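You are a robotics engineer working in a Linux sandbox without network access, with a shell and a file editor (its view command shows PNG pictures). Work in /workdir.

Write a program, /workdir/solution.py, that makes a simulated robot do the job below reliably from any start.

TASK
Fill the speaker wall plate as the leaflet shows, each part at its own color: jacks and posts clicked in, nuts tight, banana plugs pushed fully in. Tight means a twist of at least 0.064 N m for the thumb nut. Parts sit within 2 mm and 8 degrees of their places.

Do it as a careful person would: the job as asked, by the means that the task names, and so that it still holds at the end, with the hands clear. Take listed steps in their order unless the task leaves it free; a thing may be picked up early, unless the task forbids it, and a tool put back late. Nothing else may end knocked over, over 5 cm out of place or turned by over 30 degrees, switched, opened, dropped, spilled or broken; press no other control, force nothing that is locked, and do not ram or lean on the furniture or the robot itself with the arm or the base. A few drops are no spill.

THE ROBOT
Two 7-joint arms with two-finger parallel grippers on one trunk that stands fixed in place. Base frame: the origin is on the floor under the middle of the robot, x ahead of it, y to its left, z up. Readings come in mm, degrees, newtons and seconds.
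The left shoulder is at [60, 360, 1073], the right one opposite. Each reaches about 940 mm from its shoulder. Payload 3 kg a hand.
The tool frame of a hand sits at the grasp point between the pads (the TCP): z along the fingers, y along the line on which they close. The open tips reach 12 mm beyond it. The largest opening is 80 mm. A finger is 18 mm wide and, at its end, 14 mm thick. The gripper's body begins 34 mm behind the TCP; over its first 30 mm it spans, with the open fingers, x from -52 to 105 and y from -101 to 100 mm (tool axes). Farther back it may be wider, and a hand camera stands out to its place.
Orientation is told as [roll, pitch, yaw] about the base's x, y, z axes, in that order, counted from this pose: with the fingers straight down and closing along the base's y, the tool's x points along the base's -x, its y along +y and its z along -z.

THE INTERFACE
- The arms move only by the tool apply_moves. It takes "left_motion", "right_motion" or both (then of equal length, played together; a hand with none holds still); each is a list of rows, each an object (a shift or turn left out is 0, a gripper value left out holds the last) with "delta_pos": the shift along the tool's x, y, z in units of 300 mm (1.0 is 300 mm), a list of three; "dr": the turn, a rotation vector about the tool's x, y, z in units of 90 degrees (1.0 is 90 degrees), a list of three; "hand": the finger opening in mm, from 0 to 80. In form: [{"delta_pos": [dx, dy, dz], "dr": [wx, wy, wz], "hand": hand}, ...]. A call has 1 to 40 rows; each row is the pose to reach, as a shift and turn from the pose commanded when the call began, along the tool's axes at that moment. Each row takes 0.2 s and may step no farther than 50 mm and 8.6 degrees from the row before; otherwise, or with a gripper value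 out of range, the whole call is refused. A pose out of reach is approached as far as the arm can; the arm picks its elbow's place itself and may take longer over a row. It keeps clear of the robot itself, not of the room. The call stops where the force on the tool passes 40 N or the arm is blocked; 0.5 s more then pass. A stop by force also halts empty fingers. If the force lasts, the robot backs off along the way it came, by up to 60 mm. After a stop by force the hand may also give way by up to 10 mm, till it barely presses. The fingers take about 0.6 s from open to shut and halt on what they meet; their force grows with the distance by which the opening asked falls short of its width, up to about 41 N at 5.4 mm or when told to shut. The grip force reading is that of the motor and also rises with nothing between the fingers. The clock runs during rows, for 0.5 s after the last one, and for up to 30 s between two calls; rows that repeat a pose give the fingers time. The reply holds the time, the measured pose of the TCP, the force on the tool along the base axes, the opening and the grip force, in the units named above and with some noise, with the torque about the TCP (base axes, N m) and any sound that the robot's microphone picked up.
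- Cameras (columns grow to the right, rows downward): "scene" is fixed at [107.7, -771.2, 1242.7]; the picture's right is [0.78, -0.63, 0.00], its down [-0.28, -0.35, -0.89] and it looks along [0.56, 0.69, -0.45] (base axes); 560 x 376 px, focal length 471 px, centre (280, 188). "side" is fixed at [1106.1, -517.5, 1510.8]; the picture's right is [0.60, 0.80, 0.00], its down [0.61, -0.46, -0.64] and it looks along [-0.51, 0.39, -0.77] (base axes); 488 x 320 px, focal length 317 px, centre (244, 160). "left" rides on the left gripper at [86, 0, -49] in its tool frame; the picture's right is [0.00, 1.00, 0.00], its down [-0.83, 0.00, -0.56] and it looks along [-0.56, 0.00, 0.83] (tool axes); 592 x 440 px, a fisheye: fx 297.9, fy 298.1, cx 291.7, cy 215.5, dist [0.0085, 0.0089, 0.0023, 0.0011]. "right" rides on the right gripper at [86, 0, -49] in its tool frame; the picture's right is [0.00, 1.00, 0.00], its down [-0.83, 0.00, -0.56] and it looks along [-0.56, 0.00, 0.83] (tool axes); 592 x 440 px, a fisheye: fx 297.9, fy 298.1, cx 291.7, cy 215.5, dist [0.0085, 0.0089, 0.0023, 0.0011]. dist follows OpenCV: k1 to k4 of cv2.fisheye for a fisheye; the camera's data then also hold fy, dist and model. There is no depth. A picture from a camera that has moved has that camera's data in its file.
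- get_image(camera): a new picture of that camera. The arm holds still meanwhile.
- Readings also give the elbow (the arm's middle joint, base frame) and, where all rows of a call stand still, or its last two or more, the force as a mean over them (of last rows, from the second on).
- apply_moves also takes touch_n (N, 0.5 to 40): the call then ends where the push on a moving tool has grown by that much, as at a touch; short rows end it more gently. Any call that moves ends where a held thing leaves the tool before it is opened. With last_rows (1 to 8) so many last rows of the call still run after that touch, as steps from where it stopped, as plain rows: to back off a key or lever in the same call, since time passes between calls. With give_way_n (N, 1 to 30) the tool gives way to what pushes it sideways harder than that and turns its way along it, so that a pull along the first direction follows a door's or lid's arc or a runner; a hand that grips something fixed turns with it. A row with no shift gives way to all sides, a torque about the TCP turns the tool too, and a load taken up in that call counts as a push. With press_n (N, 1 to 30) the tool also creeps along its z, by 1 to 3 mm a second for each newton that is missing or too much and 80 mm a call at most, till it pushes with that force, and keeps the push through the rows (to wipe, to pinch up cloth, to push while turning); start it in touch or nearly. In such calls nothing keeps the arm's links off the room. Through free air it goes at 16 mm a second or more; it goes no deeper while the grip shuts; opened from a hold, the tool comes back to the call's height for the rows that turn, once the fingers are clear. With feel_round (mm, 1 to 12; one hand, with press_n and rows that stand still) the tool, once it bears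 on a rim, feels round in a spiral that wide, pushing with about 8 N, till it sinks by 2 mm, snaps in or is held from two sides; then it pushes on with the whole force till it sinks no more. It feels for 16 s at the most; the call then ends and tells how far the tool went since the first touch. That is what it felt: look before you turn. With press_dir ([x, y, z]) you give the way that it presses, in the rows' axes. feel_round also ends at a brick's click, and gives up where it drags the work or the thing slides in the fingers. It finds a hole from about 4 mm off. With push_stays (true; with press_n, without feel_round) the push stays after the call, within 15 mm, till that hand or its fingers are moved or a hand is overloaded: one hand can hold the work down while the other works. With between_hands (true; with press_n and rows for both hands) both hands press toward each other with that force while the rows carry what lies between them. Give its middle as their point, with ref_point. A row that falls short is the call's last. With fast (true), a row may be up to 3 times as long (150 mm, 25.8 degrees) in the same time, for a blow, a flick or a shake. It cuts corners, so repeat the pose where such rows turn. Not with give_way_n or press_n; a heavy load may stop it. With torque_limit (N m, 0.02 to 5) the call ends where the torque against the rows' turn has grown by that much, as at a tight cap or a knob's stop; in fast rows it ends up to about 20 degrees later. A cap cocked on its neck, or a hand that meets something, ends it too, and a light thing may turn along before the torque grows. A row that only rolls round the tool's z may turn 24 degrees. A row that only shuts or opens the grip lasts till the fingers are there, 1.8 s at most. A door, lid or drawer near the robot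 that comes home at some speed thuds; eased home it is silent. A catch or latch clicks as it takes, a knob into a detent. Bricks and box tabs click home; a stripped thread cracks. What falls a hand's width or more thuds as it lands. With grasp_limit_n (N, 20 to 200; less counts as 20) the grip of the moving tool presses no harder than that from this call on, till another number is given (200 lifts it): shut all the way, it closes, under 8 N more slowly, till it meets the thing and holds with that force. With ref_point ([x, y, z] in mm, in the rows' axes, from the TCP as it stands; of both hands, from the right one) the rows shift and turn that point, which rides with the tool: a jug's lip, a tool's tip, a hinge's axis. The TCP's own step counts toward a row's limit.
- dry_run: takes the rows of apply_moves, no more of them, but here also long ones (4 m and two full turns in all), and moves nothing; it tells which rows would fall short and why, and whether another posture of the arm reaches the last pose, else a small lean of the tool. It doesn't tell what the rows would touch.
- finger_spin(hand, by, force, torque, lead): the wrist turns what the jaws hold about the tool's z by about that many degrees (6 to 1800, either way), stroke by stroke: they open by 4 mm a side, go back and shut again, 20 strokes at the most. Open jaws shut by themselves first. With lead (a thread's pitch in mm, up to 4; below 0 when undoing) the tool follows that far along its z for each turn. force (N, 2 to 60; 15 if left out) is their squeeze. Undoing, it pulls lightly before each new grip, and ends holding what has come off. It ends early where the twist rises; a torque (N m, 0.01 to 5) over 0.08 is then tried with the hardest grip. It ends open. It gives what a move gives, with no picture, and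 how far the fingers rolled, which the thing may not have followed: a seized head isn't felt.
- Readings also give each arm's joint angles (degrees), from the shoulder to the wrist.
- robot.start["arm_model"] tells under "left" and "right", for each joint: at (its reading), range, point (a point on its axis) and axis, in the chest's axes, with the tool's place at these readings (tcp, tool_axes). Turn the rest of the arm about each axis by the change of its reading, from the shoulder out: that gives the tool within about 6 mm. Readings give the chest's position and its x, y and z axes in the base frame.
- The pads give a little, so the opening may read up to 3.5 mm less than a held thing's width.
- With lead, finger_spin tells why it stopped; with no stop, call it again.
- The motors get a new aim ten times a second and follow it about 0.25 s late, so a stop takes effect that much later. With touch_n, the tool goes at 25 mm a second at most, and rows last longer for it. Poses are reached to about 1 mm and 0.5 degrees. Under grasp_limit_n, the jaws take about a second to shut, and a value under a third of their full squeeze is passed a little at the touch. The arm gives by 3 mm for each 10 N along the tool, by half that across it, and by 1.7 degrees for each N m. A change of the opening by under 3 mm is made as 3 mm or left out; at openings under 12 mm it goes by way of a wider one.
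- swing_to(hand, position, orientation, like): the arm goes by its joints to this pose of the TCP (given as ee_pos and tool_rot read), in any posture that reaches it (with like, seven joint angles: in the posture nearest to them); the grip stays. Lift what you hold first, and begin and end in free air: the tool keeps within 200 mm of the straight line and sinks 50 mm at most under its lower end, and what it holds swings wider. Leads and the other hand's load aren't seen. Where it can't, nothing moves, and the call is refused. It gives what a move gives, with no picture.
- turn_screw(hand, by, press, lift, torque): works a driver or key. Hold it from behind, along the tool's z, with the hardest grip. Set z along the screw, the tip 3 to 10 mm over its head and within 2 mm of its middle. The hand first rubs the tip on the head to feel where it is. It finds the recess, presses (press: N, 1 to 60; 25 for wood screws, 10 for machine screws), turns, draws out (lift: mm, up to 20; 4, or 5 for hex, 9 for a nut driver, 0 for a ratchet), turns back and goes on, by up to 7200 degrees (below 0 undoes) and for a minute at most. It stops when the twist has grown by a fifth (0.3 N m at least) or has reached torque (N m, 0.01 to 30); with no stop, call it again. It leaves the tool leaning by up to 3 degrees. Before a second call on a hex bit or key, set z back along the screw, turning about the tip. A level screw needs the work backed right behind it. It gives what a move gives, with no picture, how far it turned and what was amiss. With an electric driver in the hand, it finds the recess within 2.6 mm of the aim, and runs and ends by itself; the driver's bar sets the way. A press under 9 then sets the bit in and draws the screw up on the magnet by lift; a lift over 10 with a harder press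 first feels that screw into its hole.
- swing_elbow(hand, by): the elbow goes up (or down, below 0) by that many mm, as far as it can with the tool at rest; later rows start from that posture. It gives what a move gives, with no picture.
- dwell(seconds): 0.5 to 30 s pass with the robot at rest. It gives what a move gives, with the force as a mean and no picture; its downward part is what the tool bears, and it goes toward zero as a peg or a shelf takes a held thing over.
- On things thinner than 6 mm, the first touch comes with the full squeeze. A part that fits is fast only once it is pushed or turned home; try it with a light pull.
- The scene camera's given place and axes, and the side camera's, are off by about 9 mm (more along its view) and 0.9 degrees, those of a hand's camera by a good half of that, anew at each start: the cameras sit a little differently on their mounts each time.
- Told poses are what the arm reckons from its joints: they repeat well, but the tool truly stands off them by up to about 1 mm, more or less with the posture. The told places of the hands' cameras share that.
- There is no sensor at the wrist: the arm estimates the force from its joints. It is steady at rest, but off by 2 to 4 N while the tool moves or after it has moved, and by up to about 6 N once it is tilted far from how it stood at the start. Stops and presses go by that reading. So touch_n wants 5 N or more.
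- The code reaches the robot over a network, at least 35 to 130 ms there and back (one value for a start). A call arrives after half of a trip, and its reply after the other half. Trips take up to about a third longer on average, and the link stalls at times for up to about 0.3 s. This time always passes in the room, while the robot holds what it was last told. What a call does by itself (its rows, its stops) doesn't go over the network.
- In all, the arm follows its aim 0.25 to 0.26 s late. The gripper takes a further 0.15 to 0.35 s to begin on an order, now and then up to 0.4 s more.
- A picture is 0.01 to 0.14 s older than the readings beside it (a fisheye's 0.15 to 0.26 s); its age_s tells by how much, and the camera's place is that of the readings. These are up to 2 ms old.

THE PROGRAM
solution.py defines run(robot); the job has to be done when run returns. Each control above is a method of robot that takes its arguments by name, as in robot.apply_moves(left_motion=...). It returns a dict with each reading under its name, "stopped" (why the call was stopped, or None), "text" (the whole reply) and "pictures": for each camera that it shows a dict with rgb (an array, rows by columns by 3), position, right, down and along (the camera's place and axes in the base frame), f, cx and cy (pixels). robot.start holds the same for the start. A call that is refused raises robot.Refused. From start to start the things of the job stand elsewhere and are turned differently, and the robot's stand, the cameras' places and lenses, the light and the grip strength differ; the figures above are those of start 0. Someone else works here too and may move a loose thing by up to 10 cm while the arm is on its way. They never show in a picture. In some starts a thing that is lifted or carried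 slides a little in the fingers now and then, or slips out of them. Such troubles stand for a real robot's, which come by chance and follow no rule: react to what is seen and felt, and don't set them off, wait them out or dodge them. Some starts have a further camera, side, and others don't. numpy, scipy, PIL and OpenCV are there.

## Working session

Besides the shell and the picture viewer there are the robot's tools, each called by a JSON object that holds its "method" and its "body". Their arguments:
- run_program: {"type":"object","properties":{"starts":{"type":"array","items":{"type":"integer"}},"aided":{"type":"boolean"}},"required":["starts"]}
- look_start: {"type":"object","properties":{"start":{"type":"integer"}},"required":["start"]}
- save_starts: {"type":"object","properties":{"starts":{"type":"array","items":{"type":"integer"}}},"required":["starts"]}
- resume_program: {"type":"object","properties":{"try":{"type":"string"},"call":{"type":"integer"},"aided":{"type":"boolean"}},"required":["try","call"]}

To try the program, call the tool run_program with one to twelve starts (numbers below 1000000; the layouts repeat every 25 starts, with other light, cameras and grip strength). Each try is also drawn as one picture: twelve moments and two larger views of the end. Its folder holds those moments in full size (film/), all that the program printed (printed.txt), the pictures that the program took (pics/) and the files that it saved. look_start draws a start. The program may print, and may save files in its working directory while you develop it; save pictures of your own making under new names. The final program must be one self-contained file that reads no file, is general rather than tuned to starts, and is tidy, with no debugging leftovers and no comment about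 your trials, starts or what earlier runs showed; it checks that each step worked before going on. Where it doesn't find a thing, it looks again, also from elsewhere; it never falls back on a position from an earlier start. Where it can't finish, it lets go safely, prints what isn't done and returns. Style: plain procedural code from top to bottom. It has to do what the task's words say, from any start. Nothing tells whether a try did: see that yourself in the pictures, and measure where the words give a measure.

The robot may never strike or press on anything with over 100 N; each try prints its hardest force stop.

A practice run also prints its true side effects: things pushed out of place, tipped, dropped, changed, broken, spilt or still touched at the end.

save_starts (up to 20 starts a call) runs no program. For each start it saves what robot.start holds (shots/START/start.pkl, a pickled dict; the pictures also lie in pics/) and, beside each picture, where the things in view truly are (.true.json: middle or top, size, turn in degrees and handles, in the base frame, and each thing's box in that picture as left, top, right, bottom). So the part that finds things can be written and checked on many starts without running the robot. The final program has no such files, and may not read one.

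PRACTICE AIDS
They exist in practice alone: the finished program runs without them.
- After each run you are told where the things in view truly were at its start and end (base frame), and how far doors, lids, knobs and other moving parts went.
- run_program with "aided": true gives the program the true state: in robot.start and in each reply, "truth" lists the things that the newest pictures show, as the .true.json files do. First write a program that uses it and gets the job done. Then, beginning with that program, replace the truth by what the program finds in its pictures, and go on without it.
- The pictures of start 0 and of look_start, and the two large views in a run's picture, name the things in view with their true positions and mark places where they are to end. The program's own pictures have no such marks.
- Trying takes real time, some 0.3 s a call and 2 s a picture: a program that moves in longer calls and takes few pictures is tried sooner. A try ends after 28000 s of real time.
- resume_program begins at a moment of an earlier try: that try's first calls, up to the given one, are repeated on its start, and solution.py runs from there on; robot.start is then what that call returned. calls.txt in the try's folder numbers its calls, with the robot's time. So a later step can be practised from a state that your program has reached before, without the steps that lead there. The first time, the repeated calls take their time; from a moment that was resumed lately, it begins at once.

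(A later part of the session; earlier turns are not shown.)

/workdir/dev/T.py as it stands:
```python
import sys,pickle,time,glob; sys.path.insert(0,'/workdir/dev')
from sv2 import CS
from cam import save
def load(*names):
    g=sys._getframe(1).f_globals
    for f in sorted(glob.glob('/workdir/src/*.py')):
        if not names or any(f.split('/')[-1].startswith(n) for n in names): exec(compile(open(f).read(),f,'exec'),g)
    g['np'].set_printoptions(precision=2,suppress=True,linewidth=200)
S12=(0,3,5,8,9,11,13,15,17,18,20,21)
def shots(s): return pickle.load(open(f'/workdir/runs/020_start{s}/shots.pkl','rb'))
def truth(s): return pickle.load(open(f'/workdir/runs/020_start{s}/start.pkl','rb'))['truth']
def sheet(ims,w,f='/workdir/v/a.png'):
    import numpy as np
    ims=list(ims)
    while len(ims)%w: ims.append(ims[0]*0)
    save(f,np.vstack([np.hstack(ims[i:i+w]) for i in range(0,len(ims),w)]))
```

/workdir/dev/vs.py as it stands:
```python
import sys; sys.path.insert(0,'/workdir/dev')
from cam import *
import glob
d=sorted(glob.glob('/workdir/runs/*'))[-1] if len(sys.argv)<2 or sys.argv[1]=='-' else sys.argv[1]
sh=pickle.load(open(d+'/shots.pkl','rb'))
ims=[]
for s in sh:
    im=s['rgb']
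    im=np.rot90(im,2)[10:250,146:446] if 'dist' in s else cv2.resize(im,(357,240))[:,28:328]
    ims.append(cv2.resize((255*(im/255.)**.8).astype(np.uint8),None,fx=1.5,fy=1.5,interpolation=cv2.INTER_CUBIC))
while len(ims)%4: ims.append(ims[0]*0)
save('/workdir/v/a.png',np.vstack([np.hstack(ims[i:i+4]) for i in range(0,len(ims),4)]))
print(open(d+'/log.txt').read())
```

```bash
cd /workdir; ls -t dev | head -80 | tr '\n' ' '; ls runs | tr '\n' ' '; cat dev/base1.py | head -150; cat dev/lay2.py; cat dev/cam.py | head -40
```

```text
b.log a.log t19.py t20.py t18.py deta.pkl detb.pkl t12.py t17.py det.pkl t16.py t15.py t14.py fs.py t13.py t11.py lay2.py t10.py px.pkl t9.py t8.py t7.py cal.pkl t6.py t5.py T.py t4.py t3.py t2.py lay.py hand.py e28.py far.py fitk2.py kdata.pkl fitk.py sv3.py e27.py sv2.py e26.py e25.py e24.py e23.py e22.py e21.py e20.py e19.py e18.py sv.py e17.py e16.py e15.py e14.py e13.py e12.py e11.py base1.py e10.py e9.py lg.sh e8.py e7.py t1.py e6.py e5.py e4.py vs.py e3.py fitparts.py edgefit.py fitfix.py ba8.pkl ba2.py ba.py e2.py e1.py base0.py cam.py 003_start4 004_start8 005_start8 006_start8 007_start8 008_start22 009_start22 010_start22 011_start22 012_start22 013_start22 014_start22 015_start22 016_start22 017_start22 018_start22 019_start22 020_start0 020_start11 020_start13 020_start15 020_start17 020_start18 020_start20 020_start21 020_start3 020_start5 020_start8 020_start9 021_start22 022_start22 023_start22 024_start22 025_start22 026_start22 027_start22 028_start22 029_start22 030_start22 031_start13 031_start17 031_start20 031_start9 032_start22 import math, time, pickle
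import numpy as np
import cv2
from scipy.spatial.transform import Rotation as Rot
np.set_printoptions(precision=1,suppress=True,linewidth=200)
DOWN=np.diag([-1.,1.,-1.])
class S: pass
def rot(rpy): return Rot.from_euler('xyz',rpy,degrees=True).as_matrix()@DOWN
def pose(h): return np.array(S.r[h+'_ee_pos'],float), rot(S.r[h+'_tool_rot'])
KNOWN=('clock','left_','right_','chest','left joints','right joints')
def log(tag,h,p=None,R=None):
    q,Q=pose(h)
    extra=[l for l in S.r['text'].split('\n') if not l.startswith(KNOWN)]
    e='' if p is None else 'err %s %s'%(q-p,Rot.from_matrix(Q@R.T).as_rotvec(degrees=True))
    print(S.n,tag,h[0],q,e,'F',S.r[h+'_contact_force'],'Tz',S.r[h+'_torque'][2],'o',S.r[h+'_opening'],S.r[h+'_grasp_force'],'t',S.r['clock'],'rt %.0f'%(time.time()-S.t0),extra or '',file=S.f,flush=True)
def rows_to(h,p,R,hand=None,step=45,turn=8,hold=0):
    p0,R0=S.cmd[h]
    d=R0.T@(np.asarray(p,float)-p0); w=Rot.from_matrix(R0.T@R).as_rotvec(degrees=True)
    n=max(1,int(np.ceil(max(np.linalg.norm(d)/step,np.linalg.norm(w)/turn))))
    rows=[]
    for i in list(range(1,n+1))+[n]*hold:
        r={'delta_pos':(d*i/n/300).tolist(),'dr':(w*i/n/90).tolist()}
        if hand is not None: r['hand']=float(hand)
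        rows.append(r)
    return rows
def go(h,p,R=None,hand=None,step=45,turn=8,hold=0,tag='go',**kw):
    R=S.cmd[h][1] if R is None else R; p=np.array(p,float)
    S.r=S.robot.apply_moves(**{h+'_motion':rows_to(h,p,R,hand,step,turn,hold)},**kw); S.n+=1
    S.cmd[h]=(p,R)
    log(tag,h,p,R)
    if S.r['stopped'] or 'press_n' in kw: S.cmd[h]=pose(h)
    return S.r
def rel(h,d,**kw): return go(h,S.cmd[h][0]+d,**kw)
def grip(h,w,**kw): return rel(h,[0,0,0],hand=w,tag='grip',**kw)
def call(name,h,**kw):
    S.r=getattr(S.robot,name)(hand=h,**kw); S.n+=1; log(name,h); S.cmd[h]=pose(h)
def shot(h,name=None):
    r=S.robot.get_image(camera=h); S.n+=1
    p=dict(r['pictures'][h]); p['cam']=h
    p['last']={k:v for k,v in S.r.items() if k not in('pictures','text')}
    S.shots.append(p); pickle.dump(S.shots,open('shots.pkl','wb'))
    return p
def init(robot):
    S.robot=robot; S.r=robot.start; S.shots=[]; S.n=0; S.t0=time.time(); S.f=open('log.txt','w')
    S.cmd={h:pose(h) for h in('left','right')}
def frame(x,z):
    x=np.array(x,float);z=np.array(z,float);return np.stack([x,np.cross(z,x),z],1)
def fine(h,p,R=None,n=3,**kw):
    R=S.cmd[h][1] if R is None else R; p=np.array(p,float)
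    go(h,p,R,**kw)
    for _ in range(n):
        q,Q=pose(h)
        if np.linalg.norm(q-p)<.25:break
        S.cmd[h]=(q,Q); go(h,p,R,tag=' fine')
    S.cmd[h]=pose(h)[0],R
def truth(h,near,r=40):
    q=S.robot.get_image(camera=h); S.n+=1
    p=dict(q['pictures'][h]); p['cam']=h
    p['last']={k:v for k,v in S.r.items() if k not in('pictures','text','truth')}
    S.shots.append(p); pickle.dump(S.shots,open('shots.pkl','wb'))
    t=q.get('truth')
    if isinstance(t,dict): t=t.get('things',t)
    try:
        for k in t:
            if np.hypot(*(np.array(k['centre'][:2])-near[:2]))<r: print('   T',{a:b for a,b in k.items() if a not in('box','size')},file=S.f,flush=True)
    except Exception as e: print('   T?',str(t)[:600],file=S.f,flush=True)
def resume(robot):
    S.robot=robot; S.r=robot.apply_moves(right_motion=[{}]); S.shots=[]; S.n=0; S.t0=time.time(); S.f=open('log.txt','w')
    S.cmd={h:pose(h) for h in('left','right')}
def roll(h,a,step=8,hold=0,**kw):
    n=int(np.ceil(abs(a)/step))
    S.r=S.robot.apply_moves(**{h+'_motion':[{'dr':[0,0,a*min(i+1,n)/n/90]} for i in range(n+hold)]},**kw); S.n+=1
    log('roll%d yaw %.1f'%(a,S.r[h+'_tool_rot'][2]),h)
    p,R=S.cmd[h]; S.cmd[h]=(p,R@Rot.from_rotvec([0,0,a],degrees=True).as_matrix())
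    if S.r['stopped']: S.cmd[h]=p,rot([0,0,S.r[h+'_tool_rot'][2]])
def meanT(h,n=8):
    T=[];F=[]
    for _ in range(n):
        r=S.robot.dwell(seconds=.5); T.append(r[h+'_torque']); F.append(r[h+'_contact_force'])
        if 'heard' in r['text']: print('   heard in dwell',r['text'][-60:],file=S.f)
    T=np.array(T); print('   meanT %s sd %s F %s yaw %s'%(np.round(T.mean(0),3).tolist(),np.round(T.std(0),3).tolist(),np.mean(F,0),r[h+'_tool_rot']),file=S.f,flush=True)
def sync(h): S.cmd[h]=pose(h)[0],S.cmd[h][1]
from T import *
import json,numpy as np
def layout(s):
    T=[]
    for f in glob.glob(f'/workdir/shots/{s}/pics/*.true.json'):
        t=json.load(open(f)); t=t.get('things',t) if isinstance(t,dict) else t
        for k in t:
            if not any(k['name']==q['name'] and np.hypot(*(np.array(k['centre'][:2])-q['centre'][:2]))<3 for q in T): T.append(k)
    return T
if __name__=='__main__':
  for s in range(25):
    T=layout(s); C=np.array([*CS[s],740])
    odd=[(t['name'][-4:],t['tilt'],(np.array(t['centre'])-C).astype(int).tolist(),t['yaw']) for t in T if (t['tilt'] not in(0,90) or (t['tilt']==90)!=(t['name']=='binding post') or (t['name'][-4:]=='hing' and t['centre'][2]!=747) or (t['name'][-4:]==' nut' and t['centre'][2]!=748))]
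    print(s,len(T),CS[s],odd)
import numpy as np, cv2, json, pickle
def project(p, P):
    P=np.asarray(P,float); d=P-np.asarray(p['position'])
    x=d@np.asarray(p['right']); y=d@np.asarray(p['down']); z=d@np.asarray(p['along'])
    if 'dist' in p:
        r=np.hypot(x,y)+1e-9; t=np.arctan2(r,z); k=p['dist']; t2=t*t
        td=t*(1+t2*(k[0]+t2*(k[1]+t2*(k[2]+t2*k[3]))))
        return np.stack([p['cx']+p['f']*td*x/r, p['cy']+p['fy']*td*y/r],-1)
    return np.stack([p['cx']+p['f']*x/z,p['cy']+p['f']*y/z],-1)
def topdown(p,x0,x1,y0,y1,z,s):
    xs=np.arange(x1,x0,-1/s); ys=np.arange(y1,y0,-1/s)
    X,Y=np.meshgrid(xs,ys,indexing='ij')
    uv=project(p,np.stack([X,Y,np.full_like(X,z)],-1)).astype(np.float32)
    return cv2.remap(np.ascontiguousarray(p['rgb']),uv[...,0]-.5,uv[...,1]-.5,cv2.INTER_CUBIC)
def grid(im,x1,y1,s,step=50,ox=0,oy=0):
    im=im.copy()
    for x in range(int(x1//step*step),-2000,-step):
        r=int((x1-x)*s)
        if r>=im.shape[0]:break
        im[r,::4]=(255,255,0); cv2.putText(im,str(x),(2,r-2),0,.4,(255,255,0))
    for y in range(int(y1//step*step),-2000,-step):
        c=int((y1-y)*s)
        if c>=im.shape[1]:break
        im[::4,c]=(255,255,0); cv2.putText(im,str(y),(c+2,12),0,.4,(255,255,0))
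    return im
def save(f,im): cv2.imwrite(f,np.ascontiguousarray(im[...,::-1]))
```

View /workdir/start0/pics/000_side.png

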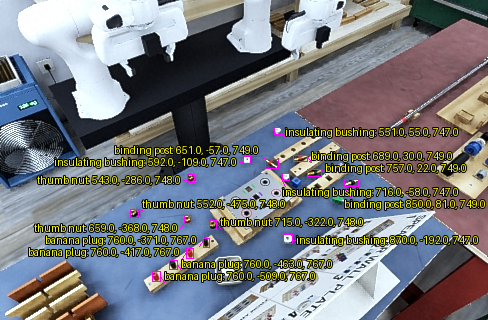

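View /workdir/start0/pics/000_scene.png

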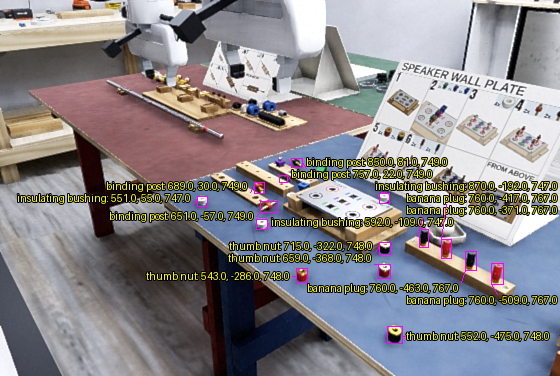

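```bash
cd /workdir/dev; for f in e14 e15 e17 e18 e19 e21 e24 e25 e26 e28; do echo "#### $f"; cat $f.py | cut -c1-220 | head -60; done
```

```text
#### e14
def run(robot):
    resume(robot)
    L,R='left','right'; D=rot([0,0,0])
    H=np.array([686+24,-190-52.2,784.5])
    def reset(z):
        grip(R,25); truth(R,H); go(R,H+[0,0,z],D,hold=1)
    def series(f,n):
        for k in range(n):
            f()
            if 'pop' in S.r['text']: return True
    grip(R,0,grasp_limit_n=20)
    series(lambda:roll(R,5,hold=1),8); truth(R,H); reset(40)
    grip(R,0,grasp_limit_n=20); sync(R)
    series(lambda:rel(R,[0,.5,0],hold=1),16); go(R,H+[0,0,40]); reset(22)
    grip(R,0,grasp_limit_n=20); sync(R)
    series(lambda:roll(R,4,hold=1),8); truth(R,H); reset(22)
    grip(R,0,grasp_limit_n=20); sync(R)
    series(lambda:rel(R,[0,.5,0],hold=1),20); go(R,H+[0,0,22]);  reset(22)
    grip(R,0,grasp_limit_n=20); sync(R)
    series(lambda:rel(R,[0,0,1],hold=1),14); truth(R,H)
#### e15
def wrist(h,a):
    p,Q=pose(h); j=list(S.r[h+'_joint angles']); j[6]+=a
    Q=Q@Rot.from_rotvec([0,0,a],degrees=True).as_matrix()
    o=Rot.from_matrix(Q@DOWN).as_euler('xyz',degrees=True)
    try: call('swing_to',h,position=p.tolist(),orientation=o.tolist(),like=j)
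    except S.robot.Refused as e: print('refused',e,file=S.f,flush=True); raise
    print('    ',S.r[h+'_joint angles'],S.r[h+'_tool_rot'],file=S.f,flush=True)
def run(robot):
    resume(robot)
    L,R='left','right'; D=rot([0,0,0])
    H=np.array([686+24,-190-52.2,784.5])
    grip(R,25); go(R,H+[0,0,35.5],D); print('    ',S.r[R+'_joint angles'],file=S.f); wrist(R,-60)
    for s in range(9):
        grip(R,0,grasp_limit_n=20)
        wrist(R,120)
        pop='pop' in S.r['text']
        grip(R,25); truth(R,H)
        wrist(R,-120)
#### e17
CAM=np.array([86.,0,-49]); LOOK=np.array([-.56,0,.83]); LOOK/=np.linalg.norm(LOOK)
def view(h,target,dist,yaw,pitch):
    R=rot([0,0,yaw]) @ Rot.from_rotvec([0,pitch,0],degrees=True).as_matrix()
    aim=R@Rot.from_rotvec([0,8,0],degrees=True).apply(LOOK)
    p=np.array(target,float)-dist*aim-R@CAM
    go(h,p,R,turn=8.5,step=49,hold=1); shot(h)
def run(robot):
    init(robot); L,R='left','right'
    T=robot.start['truth']; T=T['things'] if isinstance(T,dict) else T
    p=max([t['centre'] for t in T if t['name']=='banana plug'],key=lambda c:c[1])
    C=np.array([p[0]-24,p[1]+181,740.]); print('C',C,time.time(),file=S.f)
    pickle.dump({k:v for k,v in robot.start.items()},open('start.pkl','wb'))
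    go(L,[420,330,1020],rot([0,0,0]))
    for yaw,pitch,d in((0,0,230),(70,10,200),(-70,10,200),(0,25,170)): view(R,C+[0,0,44],d,yaw,pitch)
    for t in([-90,-260,0],[70,-260,0]): view(R,C+t,270,0,15)
    go(R,[400,-380,1020],rot([0,0,0]))
    for yaw,pitch,d in((0,0,230),(-70,10,200),(-120,10,200),(-40,20,170)): view(L,C+[0,0,44],d,yaw,pitch)
    for t in([-110,230,0],[0,230,0],[110,230,0]): view(L,C+t,250,0,15)
    print(time.time(),file=S.f,flush=True)
#### e18
def run(robot):
    resume(robot)
    L,R='left','right'; D=rot([0,0,0])
    H=np.array([710.05,-242.3,784.5])
    grip(R,25); go(R,[H[0],H[1],842],D); grip(R,0); roll(R,-100,step=20)
    for z in (836,835,834,833):
        go(R,[H[0],H[1],z],hold=2)
    truth(R,H)
    z=833.
    for s in range(6):
        roll(R,200,step=20,hold=2); truth(R,H)
        rel(R,[0,0,5],hold=1); roll(R,-200,step=24); z=max(z-.55,830)
        go(R,[H[0],H[1],z],step=2,hold=2)
#### e19
def tz(h,tag):
    r=S.robot.dwell(seconds=1.); print('    ',tag,'Tz',r[h+'_torque'],r[h+'_contact_force'],r[h+'_tool_rot'],'heard' in r['text'],file=S.f,flush=True)
def run(robot):
    resume(robot)
    L,R='left','right'; D=rot([0,0,0])
    H=np.array([710.05,-242.3,784.5])
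    z=830.
    go(R,[H[0],H[1],z],rot([0,0,100]),hold=1)
    for s in range(3):
        roll(R,200,step=20,hold=2); truth(R,H)
        rel(R,[0,0,6],hold=1); roll(R,-200,step=24); z=max(z-.55,829)
        if s<2: go(R,[H[0],H[1],z],step=2,hold=2)
    rel(R,[0,0,3]); go(R,[H[0],H[1],838],rot([0,0,40]),hand=25,hold=3); go(R,[H[0],H[1],826],hold=1)
    for s in range(5):
        grip(R,0,grasp_limit_n=20); tz(R,'shut'); roll(R,30,step=5,hold=1); tz(R,'turned'); tz(R,'turned'); grip(R,25); tz(R,'open'); truth(R,H); roll(R,-30,step=15)
#### e21
def run(robot):
    resume(robot)
    L,R='left','right'; D=rot([0,0,0])
    H=np.array([709.8,-242.2,784.5])
    go(R,[H[0],H[1],823],rot([0,0,0]),hold=1); grip(R,0,grasp_limit_n=20); grip(R,0,grasp_limit_n=200); truth(R,H)
    for lift,dx in ((6,0),(6,-.7),(12,-.3),(18,-.3)):
        go(R,[H[0]+dx,H[1],823+lift],step=3,hold=1)
        go(R,[H[0]+dx,H[1],826],step=3,hold=1)
        for z in (824,823,822,821,820,819,818):
            go(R,[H[0]+dx,H[1],z],hold=1)
            if 'snap' in S.r['text']: truth(R,H); return
        truth(R,H)
#### e24
def tz(h,tag):
    r=S.robot.dwell(seconds=1.); print('    ',tag,'Tz',r[h+'_torque'],r[h+'_contact_force'],r[h+'_tool_rot'],'heard' in r['text'],file=S.f,flush=True)
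def run(robot):
    resume(robot)
    L,R='left','right'; D=rot([0,0,0])
    H=np.array([710.0,-242.2,784.5])
    go(R,[H[0],H[1],827],rot([0,0,10]),hold=1)
    for s in range(5):
        grip(R,0,grasp_limit_n=20); tz(R,'shut'); roll(R,15,step=3,hold=1); tz(R,'turned'); grip(R,25); tz(R,'open'); truth(R,H); roll(R,-15,step=15)
    rel(R,[0,0,40])
    G=np.array([710,-417,740.])
    go(R,G+[0,0,110],D,hand=26); go(R,G+[0,0,50],step=20,hold=1); grip(R,0,grasp_limit_n=200); rel(R,[0,0,30],step=10); rel(R,[0,0,70]); go(R,H+[0,0,95],hold=1); truth(R,H)
    go(R,H+[0,0,50],step=2,touch_n=6,tag='touch'); truth(R,H)
    for f in (10,15,20,25):
        sync(R); rel(R,[0,0,-20],step=2,touch_n=f,tag='touch'); truth(R,H)
        if 'heard' in S.r['text']: break
    sync(R); grip(R,26); rel(R,[0,0,40]); truth(R,H)
#### e25
def run(robot):
    resume(robot)
    L,R='left','right'; D=rot([0,0,0])
    H=np.array([710.0,-242.2,784.5])
    S.cmd[R]=np.array([710,-242.2,879.5]),D
    go(R,[H[0],H[1],868],step=3,hold=1)
    for z in (864,860,856,853,852,851,850,849,848,847,846,845,844,843):
        go(R,[H[0]-.25*max(0,848.5-z),H[1],z],hold=2,step=2)
    truth(R,H)
    for z in (846,848,849,850,851,852,853,855):
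        go(R,[H[0]-.25*max(0,848.5-z),H[1],z],hold=2,step=2)
    truth(R,H)
#### e26
CAM=np.array([86.,0,-49]); LOOK=np.array([-.56,0,.83]); LOOK/=np.linalg.norm(LOOK)
def run(robot):
    resume(robot)
    L,R='left','right'; D=rot([0,0,0])
    H=np.array([710.0,-242.2,784.5])
    S.cmd[R]=np.array([710,-242.2,879.5]),D
    go(R,[H[0],H[1],852],step=3,hold=1)
    for z in (848,845,843,841,839,837,835,833,831):
        go(R,[H[0]-.28*max(0,848.5-z),H[1],z],hold=2,step=1)
    truth(R,H)
    for z in (840,848,850,851,852):
        go(R,[H[0]-.28*max(0,848.5-z),H[1],z],hold=2,step=2)
    go(R,[H[0],H[1],848.5]); grip(R,60); 
    go(R,[H[0]-20,H[1],900]);go(R,[H[0]-50,H[1],850],rot([0,0,0])@Rot.from_rotvec([0,-35,0],degrees=True).as_matrix(),hold=2)
    truth(R,H)
#### e28
def run(robot):
    init(robot); L,R='left','right'
    P=np.array([480,-160,1000.])
    go(R,P,rot([0,0,0]),hand=30)
    look=np.array([0,-1.,0]); up=np.array([0,0,1.]); a=np.radians(34)
    z=look*np.cos(a)-up*np.sin(a); x=-(look*np.sin(a)+up*np.cos(a))
    z=look*np.cos(a)+np.array([1.,0,0])*np.sin(a); x=-look*np.sin(a)+np.array([1.,0,0])*np.cos(a); 
    z=look*np.cos(a)+np.array([-1.,0,0])*np.sin(a); x=-look*np.sin(a)+np.array([-1.,0,0])*np.cos(a)
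    Rl=frame(x,z); cam=P+[0,290,36]
    go(L,[420,330,1050],rot([0,0,0]))
    call('swing_to',L,position=list(cam-Rl@[86,0,-49]),orientation=list(Rot.from_matrix(Rl@DOWN).as_euler('xyz',degrees=True)))
    for yaw in (0,45,90,135,0,-45,-90,-135):
        go(R,P,rot([0,0,yaw]),hold=1); shot(L)
    go(R,P,rot([0,0,-90]),hand=80,hold=4); shot(L)
    go(R,P,rot([0,0,-90]),hand=0,hold=6); shot(L)
```

```bash
cd /workdir/dev; for f in e5 e6 e7 e8 e9 e10 e11 e12 e22 e23; do echo "#### $f"; cat $f.py | cut -c1-240 | head -44; done; cat lg.sh
```

```text
#### e5
def sync(h): S.cmd[h]=pose(h)[0],S.cmd[h][1]
def run(robot):
    init(robot); L,R='left','right'; D=rot([0,0,0])
    go(L,[400,350,1000],D)
    H=np.array([686+24,-190-52,784.5])
    B=np.array([567,-68,740.])
    go(R,B+[0,0,90],D,hand=34); go(R,B+[0,0,19.5],step=20,hold=1); grip(R,0,grasp_limit_n=20)
    rel(R,[0,0,70]); go(R,H+[0,0,30],hold=1)
    go(R,H+[1.5,1,21],hold=1); rel(R,[0,0,0],hold=2,press_n=8,feel_round=3,tag='feel'); grip(R,30); rel(R,[0,0,40],hold=1); S.cmd[R]=pose(R)[0],D; shot(R)
    P=np.array([675,37,740.])
    go(R,P+[0,0,100],D,hand=20); go(R,P+[0,0,43],step=20,hold=1); grip(R,0,grasp_limit_n=200); rel(R,[0,0,30],step=15); rel(R,[0,0,40]); go(R,H+[0,0,65],hold=1); shot(R)
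    go(R,H+[1.2,-1,53],hold=1); rel(R,[0,0,0],hold=2,press_n=20,feel_round=3,tag='feel'); shot(R)
    grip(R,26); rel(R,[0,0,40],hold=1); S.cmd[R]=pose(R)[0],D; shot(R)
    N=np.array([512,-320,740.])
    go(R,N+[0,0,110],D,hand=30); go(R,N+[0,0,18],step=20,hold=1); grip(R,0,grasp_limit_n=20); rel(R,[0,0,90]); go(R,H+[0,0,65],hold=1); shot(R)
    go(R,H+[0,0,53]); go(R,H+[0,0,30],step=2,touch_n=6,tag='touch'); shot(R)
    call('finger_spin',R,by=720,force=15,torque=.08,lead=1.0); shot(R)
    if 'twist' not in S.r['text']: call('finger_spin',R,by=720,force=15,torque=.08,lead=1.0)
    rel(R,[0,0,30],hold=1); shot(R)
    go(R,[600,-250,880],D,hold=1)
    for d in [[0,.3,0]]*5+[[0,-.3,0]]*6+[[.3,0,0]]*5+[[-.3,0,0]]*6: rel(R,d)
#### e6
def run(robot):
    S.robot=robot; S.r=robot.apply_moves(right_motion=[{}]); S.shots=[]; S.n=0; S.t0=time.time(); S.f=open('log.txt','w')
    S.cmd={h:pose(h) for h in('left','right')}
    L,R='left','right'; D=rot([0,0,0])
    H=np.array([686+24,-190-52.5,784.5])
    truth(R,H)
    go(R,S.cmd[R][0]+[0,0,-15],step=1.5,touch_n=30,tag='push'); truth(R,H)
    go(R,[711,-241.5,815],D); 
    for k in range(4): rel(R,[0,0,1.5],hold=2,tag='pull')
    truth(R,H)
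    go(R,[711,-241.5,815]); go(R,S.cmd[R][0]+[0,0,-10],step=1.5,touch_n=20,tag='push');
    grip(R,26); go(R,H+[0,0,70],D,hold=1); S.cmd[R]=pose(R)[0],D; truth(R,H)
    N=np.array([512,-320,740.])
    go(R,N+[0,0,110],D,hand=30); go(R,N+[0,0,15],step=20,hold=1); grip(R,0,grasp_limit_n=20); rel(R,[0,0,90]); go(R,H+[0,0,65],hold=1)
    go(R,H+[0,0,50]); go(R,H+[0,0,28],step=2,touch_n=6,tag='touch'); truth(R,H)
    rel(R,[0,0,0],hold=2,press_n=8,feel_round=3,tag='feel'); truth(R,H)
    call('finger_spin',R,by=360,force=15,torque=.08,lead=1.0); truth(R,H)
    z=min(pose(R)[0][2],824.); go(R,[H[0],H[1],z],D)
    for k in range(5):
        call('finger_spin',R,by=360,force=15,torque=.08,lead=1.0); truth(R,H)
        if 'twist' in S.r['text']: break
    print(S.r['text'],file=S.f)
    go(R,H+[0,0,90],D,hold=1,hand=26); truth(R,H)
    G=np.array([710,-371,740.])
    go(R,G+[0,0,110],D,hand=26); go(R,G+[0,0,50],step=20,hold=1); grip(R,0,grasp_limit_n=200); rel(R,[0,0,30],step=10); rel(R,[0,0,70]); go(R,H+[0,0,95],hold=1); truth(R,H)
    go(R,H+[0,0,50],step=2,touch_n=6,tag='touch'); truth(R,H)
    go(R,H+[0,0,40],step=2,touch_n=15,tag='touch'); truth(R,H)
    go(R,H+[0,0,40],step=2,touch_n=15,tag='touch'); truth(R,H)
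    grip(R,26); rel(R,[0,0,40]); truth(R,H)
#### e7
def run(robot):
    S.robot=robot; S.r=robot.apply_moves(right_motion=[{}]); S.shots=[]; S.n=0; S.t0=time.time(); S.f=open('log.txt','w')
    S.cmd={h:pose(h) for h in('left','right')}
    L,R='left','right'; D=rot([0,0,0])
    H=np.array([686+24,-190-52.5,784.5])
    P=np.array([675,83,740.])
    go(R,P+[0,0,100],D,hand=20); go(R,P+[0,0,45],step=20,hold=1); grip(R,0,grasp_limit_n=200); rel(R,[0,0,30],step=15); rel(R,[0,0,40]); go(R,H+[0,0,65],hold=1); truth(R,H)
    go(R,H+[0,0,55],hold=1); go(R,H+[0,0,20],step=2,touch_n=6,tag='touch'); truth(R,H)
    if pose(R)[0][2]>822:
        rel(R,[0,0,0],hold=2,press_n=8,feel_round=3,tag='feel'); S.cmd[R]=pose(R)[0],D; truth(R,H)
    for f in (10,15,25):
        go(R,np.r_[S.cmd[R][0][:2],800],D,step=2,touch_n=f,tag='touch'); truth(R,H)
        if 'click' in S.r['text']: break
    p=pose(R)[0]
    go(R,p+[0,0,2],D,hold=2,tag='pull'); truth(R,H); go(R,p,D,hold=1)
    grip(R,26); go(R,H+[0,0,70],D,hold=1); truth(R,H)
    N=np.array([516,-240,740.])
    go(R,N+[0,0,110],D,hand=30); go(R,N+[0,0,15],step=20,hold=1); grip(R,0,grasp_limit_n=20); rel(R,[0,0,90]); go(R,H+[0,0,65],hold=1)
    go(R,H+[0,0,50]); go(R,H+[0,0,28],step=2,touch_n=6,tag='touch'); truth(R,H)
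    if pose(R)[0][2]>824:
        rel(R,[0,0,0],hold=2,press_n=6,feel_round=2,tag='feel'); truth(R,H)
    for k in range(5):
        call('finger_spin',R,by=360,force=15,torque=.08,lead=1.0); truth(R,H)
        if 'twist' in S.r['text']: break
    go(R,H+[0,0,90],D,hold=1,hand=26); truth(R,H)
    G=np.array([710,-417,740.])
    go(R,G+[0,0,110],D,hand=26); go(R,G+[0,0,50],step=20,hold=1); grip(R,0,grasp_limit_n=200); rel(R,[0,0,30],step=10); rel(R,[0,0,70]); go(R,H+[0,0,95],hold=1)
    go(R,H+[0,0,50],step=2,touch_n=6,tag='touch'); truth(R,H)
    go(R,H+[0,0,40],step=2,touch_n=15,tag='touch'); truth(R,H)
    go(R,H+[0,0,40],step=2,touch_n=25,tag='touch'); truth(R,H)
    grip(R,26); rel(R,[0,0,40]); truth(R,H)
#### e8
def run(robot):
    resume(robot)
    L,R='left','right'; D=rot([0,0,0])
    H=np.array([686+24,-190-52.3,784.5])
    grip(R,27); go(R,H+[0,0,35.5],D); roll(R,-140,step=24); truth(R,H)
    for s in range(3):
        grip(R,0,grasp_limit_n=20)
        for k in range(7):
            roll(R,40,step=8,hold=2,torque_limit=.05); 
            if k%2==0 or S.r['stopped'] or 'heard' in S.r['text']: truth(R,H)
            if 'pop' in S.r['text']: return
        grip(R,27); roll(R,-140+S.r['right_tool_rot'][2],step=24); go(R,H+[0,0,35])
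#### e9
def run(robot):
    resume(robot)
    L,R='left','right'; D=rot([0,0,0])
    H=np.array([686+24,-190-52.3,784.5])
    meanT(R,12); truth(R,H)
    for k in range(20):
        roll(R,3,hold=1); p='pop' in S.r['text']; meanT(R,12); truth(R,H)
        if p: break
    print(robot.dwell(seconds=2)['text'],file=S.f,flush=True)
#### e10
def run(robot):
    resume(robot)
    L,R='left','right'; D=rot([0,0,0])
    H=np.array([686+24,-190-52.3,784.5])
    def resnap():
        grip(R,27); go(R,H+[0,0,35.5],D); grip(R,0,grasp_limit_n=200); go(R,H+[0,0,20],D,step=2,touch_n=20,tag='snap'); sync(R); truth(R,H); grip(R,27); go(R,H+[0,0,35.5],D)
    grip(R,27); go(R,H+[0,0,35.5],D)
    # twist, holding the flange
    go(R,H+[0,0,23],D,hold=1); grip(R,0,grasp_limit_n=20)
    for k in range(8):
        roll(R,4,hold=1); p='pop' in S.r['text']
        if p or k%2: truth(R,H)
        if p: break
    if p: resnap()
    else: grip(R,27); go(R,H+[0,0,35.5],D)
    for d in([0,.5,0],[.5,0,0]):
        grip(R,0,grasp_limit_n=20)
        for k in range(10):
            rel(R,d,hold=1); p='pop' in S.r['text']
            if p: break
        truth(R,H)
        if p: resnap()
        else: grip(R,27); go(R,H+[0,0,35.5],D)
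    go(R,H+[0,0,23],D,hold=1); grip(R,0,grasp_limit_n=200)
    for k in range(10):
        rel(R,[0,0,1],hold=1); p='pop' in S.r['text']
        if p: break
    truth(R,H)
#### e11
def run(robot):
    resume(robot)
    L,R='left','right'; D=rot([0,0,0])
    H=np.array([686+24,-190-52.2,784.5])
    grip(R,27); go(R,H+[0,0,35.5],D)
    for k in range(8):
        call('finger_spin',R,by=240,force=10,torque=.08,lead=1.0); truth(R,H)
        if 'pop' in S.r['text'] or S.r['stopped'] or 'twist' in S.r['text']: break
    print(S.r['text'][-300:],file=S.f,flush=True)
#### e12
def run(robot):
    resume(robot)
    L,R='left','right'; D=rot([0,0,0])
    H=np.array([686+24,-190-52.2,784.5])
    def resnap():
        grip(R,27); go(R,H+[0,0,56],D); grip(R,0,grasp_limit_n=20); truth(R,H)
        for f in (12,18,26):
            go(R,H+[0,0,35],D,step=2,touch_n=f,tag='snap'); ok='snap' in S.r['text']; truth(R,H)
            if ok: break
        go(R,H+[0,0,56],D); grip(R,27); go(R,H+[0,0,35.5],D)
    grip(R,27); go(R,H+[0,0,35.5],D)
    grip(R,0,grasp_limit_n=20); rel(R,[0,0,-5],hold=2)
    for k in range(14):
        rel(R,[0,.5,0],hold=1); p='pop' in S.r['text']
        if p: break
    truth(R,H)
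    resnap()
    grip(R,0,grasp_limit_n=20); roll(R,30); grip(R,27); go(R,H+[0,0,35.5],D);  grip(R,0,grasp_limit_n=20)
    for k in range(12):
        rel(R,[0,0,1],hold=1); p='pop' in S.r['text']
        if p: break
    truth(R,H)
    go(R,H+[0,0,35.5],D)
    resnap()
    grip(R,0,grasp_limit_n=20)
    for k in range(14):
        rel(R,[.5,0,0],hold=1); p='pop' in S.r['text']
        if p: break
    truth(R,H)
    resnap()
#### e22
def run(robot):
    resume(robot)
    L,R='left','right'; D=rot([0,0,0])
    H=np.array([709.8,-242.2,784.5])
    S.cmd[R]=np.array([709.5,-242.2,818]),D
    go(R,[708.8,H[1],828],step=3,hold=1)
    for z in (824,821,818,817,816,815,814,812,810):
        go(R,[708.8-.2*(824-z),H[1],z],hold=1)
        if z==818: truth(R,H)
        if 'snap' in S.r['text']: break
    truth(R,H)
    go(R,[708.8,H[1],823],step=3,hold=1); grip(R,25); truth(R,H)
#### e23
def run(robot):
    resume(robot)
    L,R='left','right'; D=rot([0,0,0])
    H=np.array([709.6,-242.2,784.5])
    go(R,[H[0],H[1],808],D,hold=1); grip(R,0,grasp_limit_n=20); grip(R,0,grasp_limit_n=200); truth(R,H)
    for lift in (6,32):
        go(R,[H[0],H[1],808+lift],step=3,hold=1)
        go(R,[H[0],H[1],812],step=3,hold=1); truth(R,H)
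        go(R,[H[0]-2.5,H[1],795],step=2,touch_n=22); truth(R,H)
        sync(R)
        if 'snap' in S.r['text']: break
    grip(R,25); truth(R,H)
python3 /workdir/dev/vs.py | cut -c1-400 | sed -e "s/the force on the tool changed[^\"]*//" -e "s/'name': //; s/'centre': //; s/'foot_top_z': //; s/the commanded pose[^\"']*//" | grep -v "${1:-bushing}"
```

```bash
cd /workdir/runs; ls 032_start22 031_start13 | head -40; python3 - <<'E'
import pickle
s=pickle.load(open('/workdir/runs/020_start0/start.pkl','rb'))
print(s.keys()); print(s['truth'] if isinstance(s['truth'],list) else s['truth'].keys()); print(s['arm_model']['left'].keys() if isinstance(s['arm_model']['left'],dict) else s['arm_model']['left'][:1]); print({k:v for k,v in s['arm_model']['left'].items()})
E
```

```text
031_start13:
arm.pkl
calls.txt
data.pkl
film
film.png
log.txt
pics
printed.txt
shots.pkl
solution.py

032_start22:
calls.txt
film
film.png
log.txt
pics
printed.txt
shots.pkl
solution.py
dict_keys(['stopped', 'text', 'clock', 'left_ee_pos', 'left_tool_rot', 'left_contact_force', 'left_torque', 'left_opening', 'left_grasp_force', 'left_joint angles', 'left_elbow', 'right_ee_pos', 'right_tool_rot', 'right_contact_force', 'right_torque', 'right_opening', 'right_grasp_force', 'right_joint angles', 'right_elbow', 'chest position', 'chest axes', 'truth', 'pictures', 'arm_model'])
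[{'name': 'insulating bushing', 'centre': [592.0, -109.0, 747.0], 'size': [21.0, 21.0, 14.0], 'yaw': -105.0, 'tilt': 0, 'foot_top_z': [740.0, 754.0]}, {'name': 'banana plug', 'centre': [760.0, -463.0, 767.0], 'size': [13.0, 13.0, 51.0], 'yaw': -90.0, 'tilt': 0, 'foot_top_z': [741.0, 792.0]}, {'name': 'insulating bushing', 'centre': [716.0, -58.0, 747.0], 'size': [21.0, 21.0, 14.0], 'yaw': -85.0, 'tilt': 0, 'foot_top_z': [740.0, 754.0]}, {'name': 'banana plug', 'centre': [760.0, -371.0, 767.0], 'size': [13.0, 13.0, 51.0], 'yaw': -90.0, 'tilt': 0, 'foot_top_z': [741.0, 792.0]}, {'name': 'insulating bushing', 'centre': [551.0, 55.0, 747.0], 'size': [21.0, 21.0, 14.0], 'yaw': -102.0, 'tilt': 0, 'foot_top_z': [740.0, 754.0]}, {'name': 'banana plug', 'centre': [760.0, -509.0, 767.0], 'size': [13.0, 13.0, 51.0], 'yaw': -90.0, 'tilt': 0, 'foot_top_z': [741.0, 792.0]}, {'name': 'insulating bushing', 'centre': [870.0, -192.0, 747.0], 'size': [21.0, 21.0, 14.0], 'yaw': -77.0, 'tilt': 0, 'foot_top_z': [740.0, 754.0]}, {'name': 'banana plug', 'centre': [760.0, -417.0, 767.0], 'size': [13.0, 13.0, 51.0], 'yaw': -90.0, 'tilt': 0, 'foot_top_z': [741.0, 792.0]}, {'name': 'binding post', 'centre': [757.0, 22.0, 749.0], 'size': [17.0, 17.0, 45.0], 'yaw': -114.0, 'tilt': 90, 'foot_top_z': [740.0, 757.0]}, {'name': 'thumb nut', 'centre': [715.0, -322.0, 748.0], 'size': [17.0, 17.0, 17.0], 'yaw': -25.0, 'tilt': 0, 'foot_top_z': [740.0, 757.0]}, {'name': 'binding post', 'centre': [850.0, 81.0, 749.0], 'size': [17.0, 17.0, 45.0], 'yaw': -103.0, 'tilt': 90, 'foot_top_z': [740.0, 757.0]}, {'name': 'thumb nut', 'centre': [552.0, -475.0, 748.0], 'size': [17.0, 17.0, 17.0], 'yaw': -162.0, 'tilt': 0, 'foot_top_z': [740.0, 757.0]}, {'name': 'binding post', 'centre': [651.0, -57.0, 749.0], 'size': [17.0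, 17.0, 45.0], 'yaw': 10.0, 'tilt': 90, 'foot_top_z': [740.0, 757.0]}, {'name': 'thumb nut', 'centre': [543.0, -286.0, 748.0], 'size': [17.0, 17.0, 17.0], 'yaw': -111.0, 'tilt': 0, 'foot_top_z': [740.0, 757.0]}, {'name': 'binding post', 'centre': [689.0, 30.0, 749.0], 'size': [17.0, 17.0, 45.0], 'yaw': 73.0, 'tilt': 90, 'foot_top_z': [740.0, 757.0]}, {'name': 'thumb nut', 'centre': [659.0, -368.0, 748.0], 'size': [17.0, 17.0, 17.0], 'yaw': -117.0, 'tilt': 0, 'foot_top_z': [740.0, 757.0]}]
dict_keys(['at', 'range', 'point', 'axis', 'slides', 'tcp', 'tool_axes'])
{'at': [16.97, -1.29, 5.35, 130.07, 0.15, 51.23, 22.16], 'range': [[-164.0, 164.0], [-99.0, 99.0], [-164.0, 164.0], [6.0, 174.0], [-164.0, 164.0], [-33.0, 179.0], [-209.0, 119.0]], 'point': [[60.0, 360.0, 0.0], [60.0, 360.0, 0.0], [53.2, 362.1, 315.9], [129.5, 330.8, 317.8], [454.4, 197.8, 141.6], [454.4, 197.8, 141.6], [535.8, 164.5, 34.6]], 'axis': [[0.0, 0.0, -1.0], [0.2919, 0.9565, 0.0], [0.0216, -0.0066, -0.9997], [0.3797, 0.9251, 0.0021], [-0.7217, 0.2948, 0.6263], [0.3782, 0.9257, 0.0], [0.0001, -0.0001, 1.0]], 'slides': [False, False, False, False, False, False, False], 'tcp': [535.8, 164.5, -65.4], 'tool_axes': [[-1.0, 0.0011, 0.0001], [0.0011, 1.0, 0.0001], [-0.0001, 0.0001, -1.0]]}
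```

```bash
cd /workdir/runs; for d in 021 022 023 024 025 026 027 028; do echo "### $d $(grep -c . ${d}_start22/log.txt) $(grep -A3 'def run' ${d}_start22/solution.py | tail -2 | tr '\n' ' ' | cut -c1-150)"; done; grep -l "z=833" */solution.py; grep -l "z=830" */solution.py
```

```text
### 021 53     L,R='left','right'; D=rot([0,0,0])     H=np.array([710.05,-242.3,784.5]) 
### 022 79     L,R='left','right'; D=rot([0,0,0])     H=np.array([710.05,-242.3,784.5]) 
### 023 68     L,R='left','right'; D=rot([0,0,0])     H=np.array([710.0,-242.2,784.5]) 
### 024 54     L,R='left','right'; D=rot([0,0,0])     H=np.array([709.8,-242.2,784.5]) 
### 025 21     L,R='left','right'; D=rot([0,0,0])     H=np.array([709.8,-242.2,784.5]) 
### 026 19     L,R='left','right'; D=rot([0,0,0])     H=np.array([709.6,-242.2,784.5]) 
### 027 83     L,R='left','right'; D=rot([0,0,0])     H=np.array([710.0,-242.2,784.5]) 
### 028 29     L,R='left','right'; D=rot([0,0,0])     H=np.array([710.0,-242.2,784.5]) 
021_start22/solution.py
019_start22/solution.py
022_start22/solution.py
```

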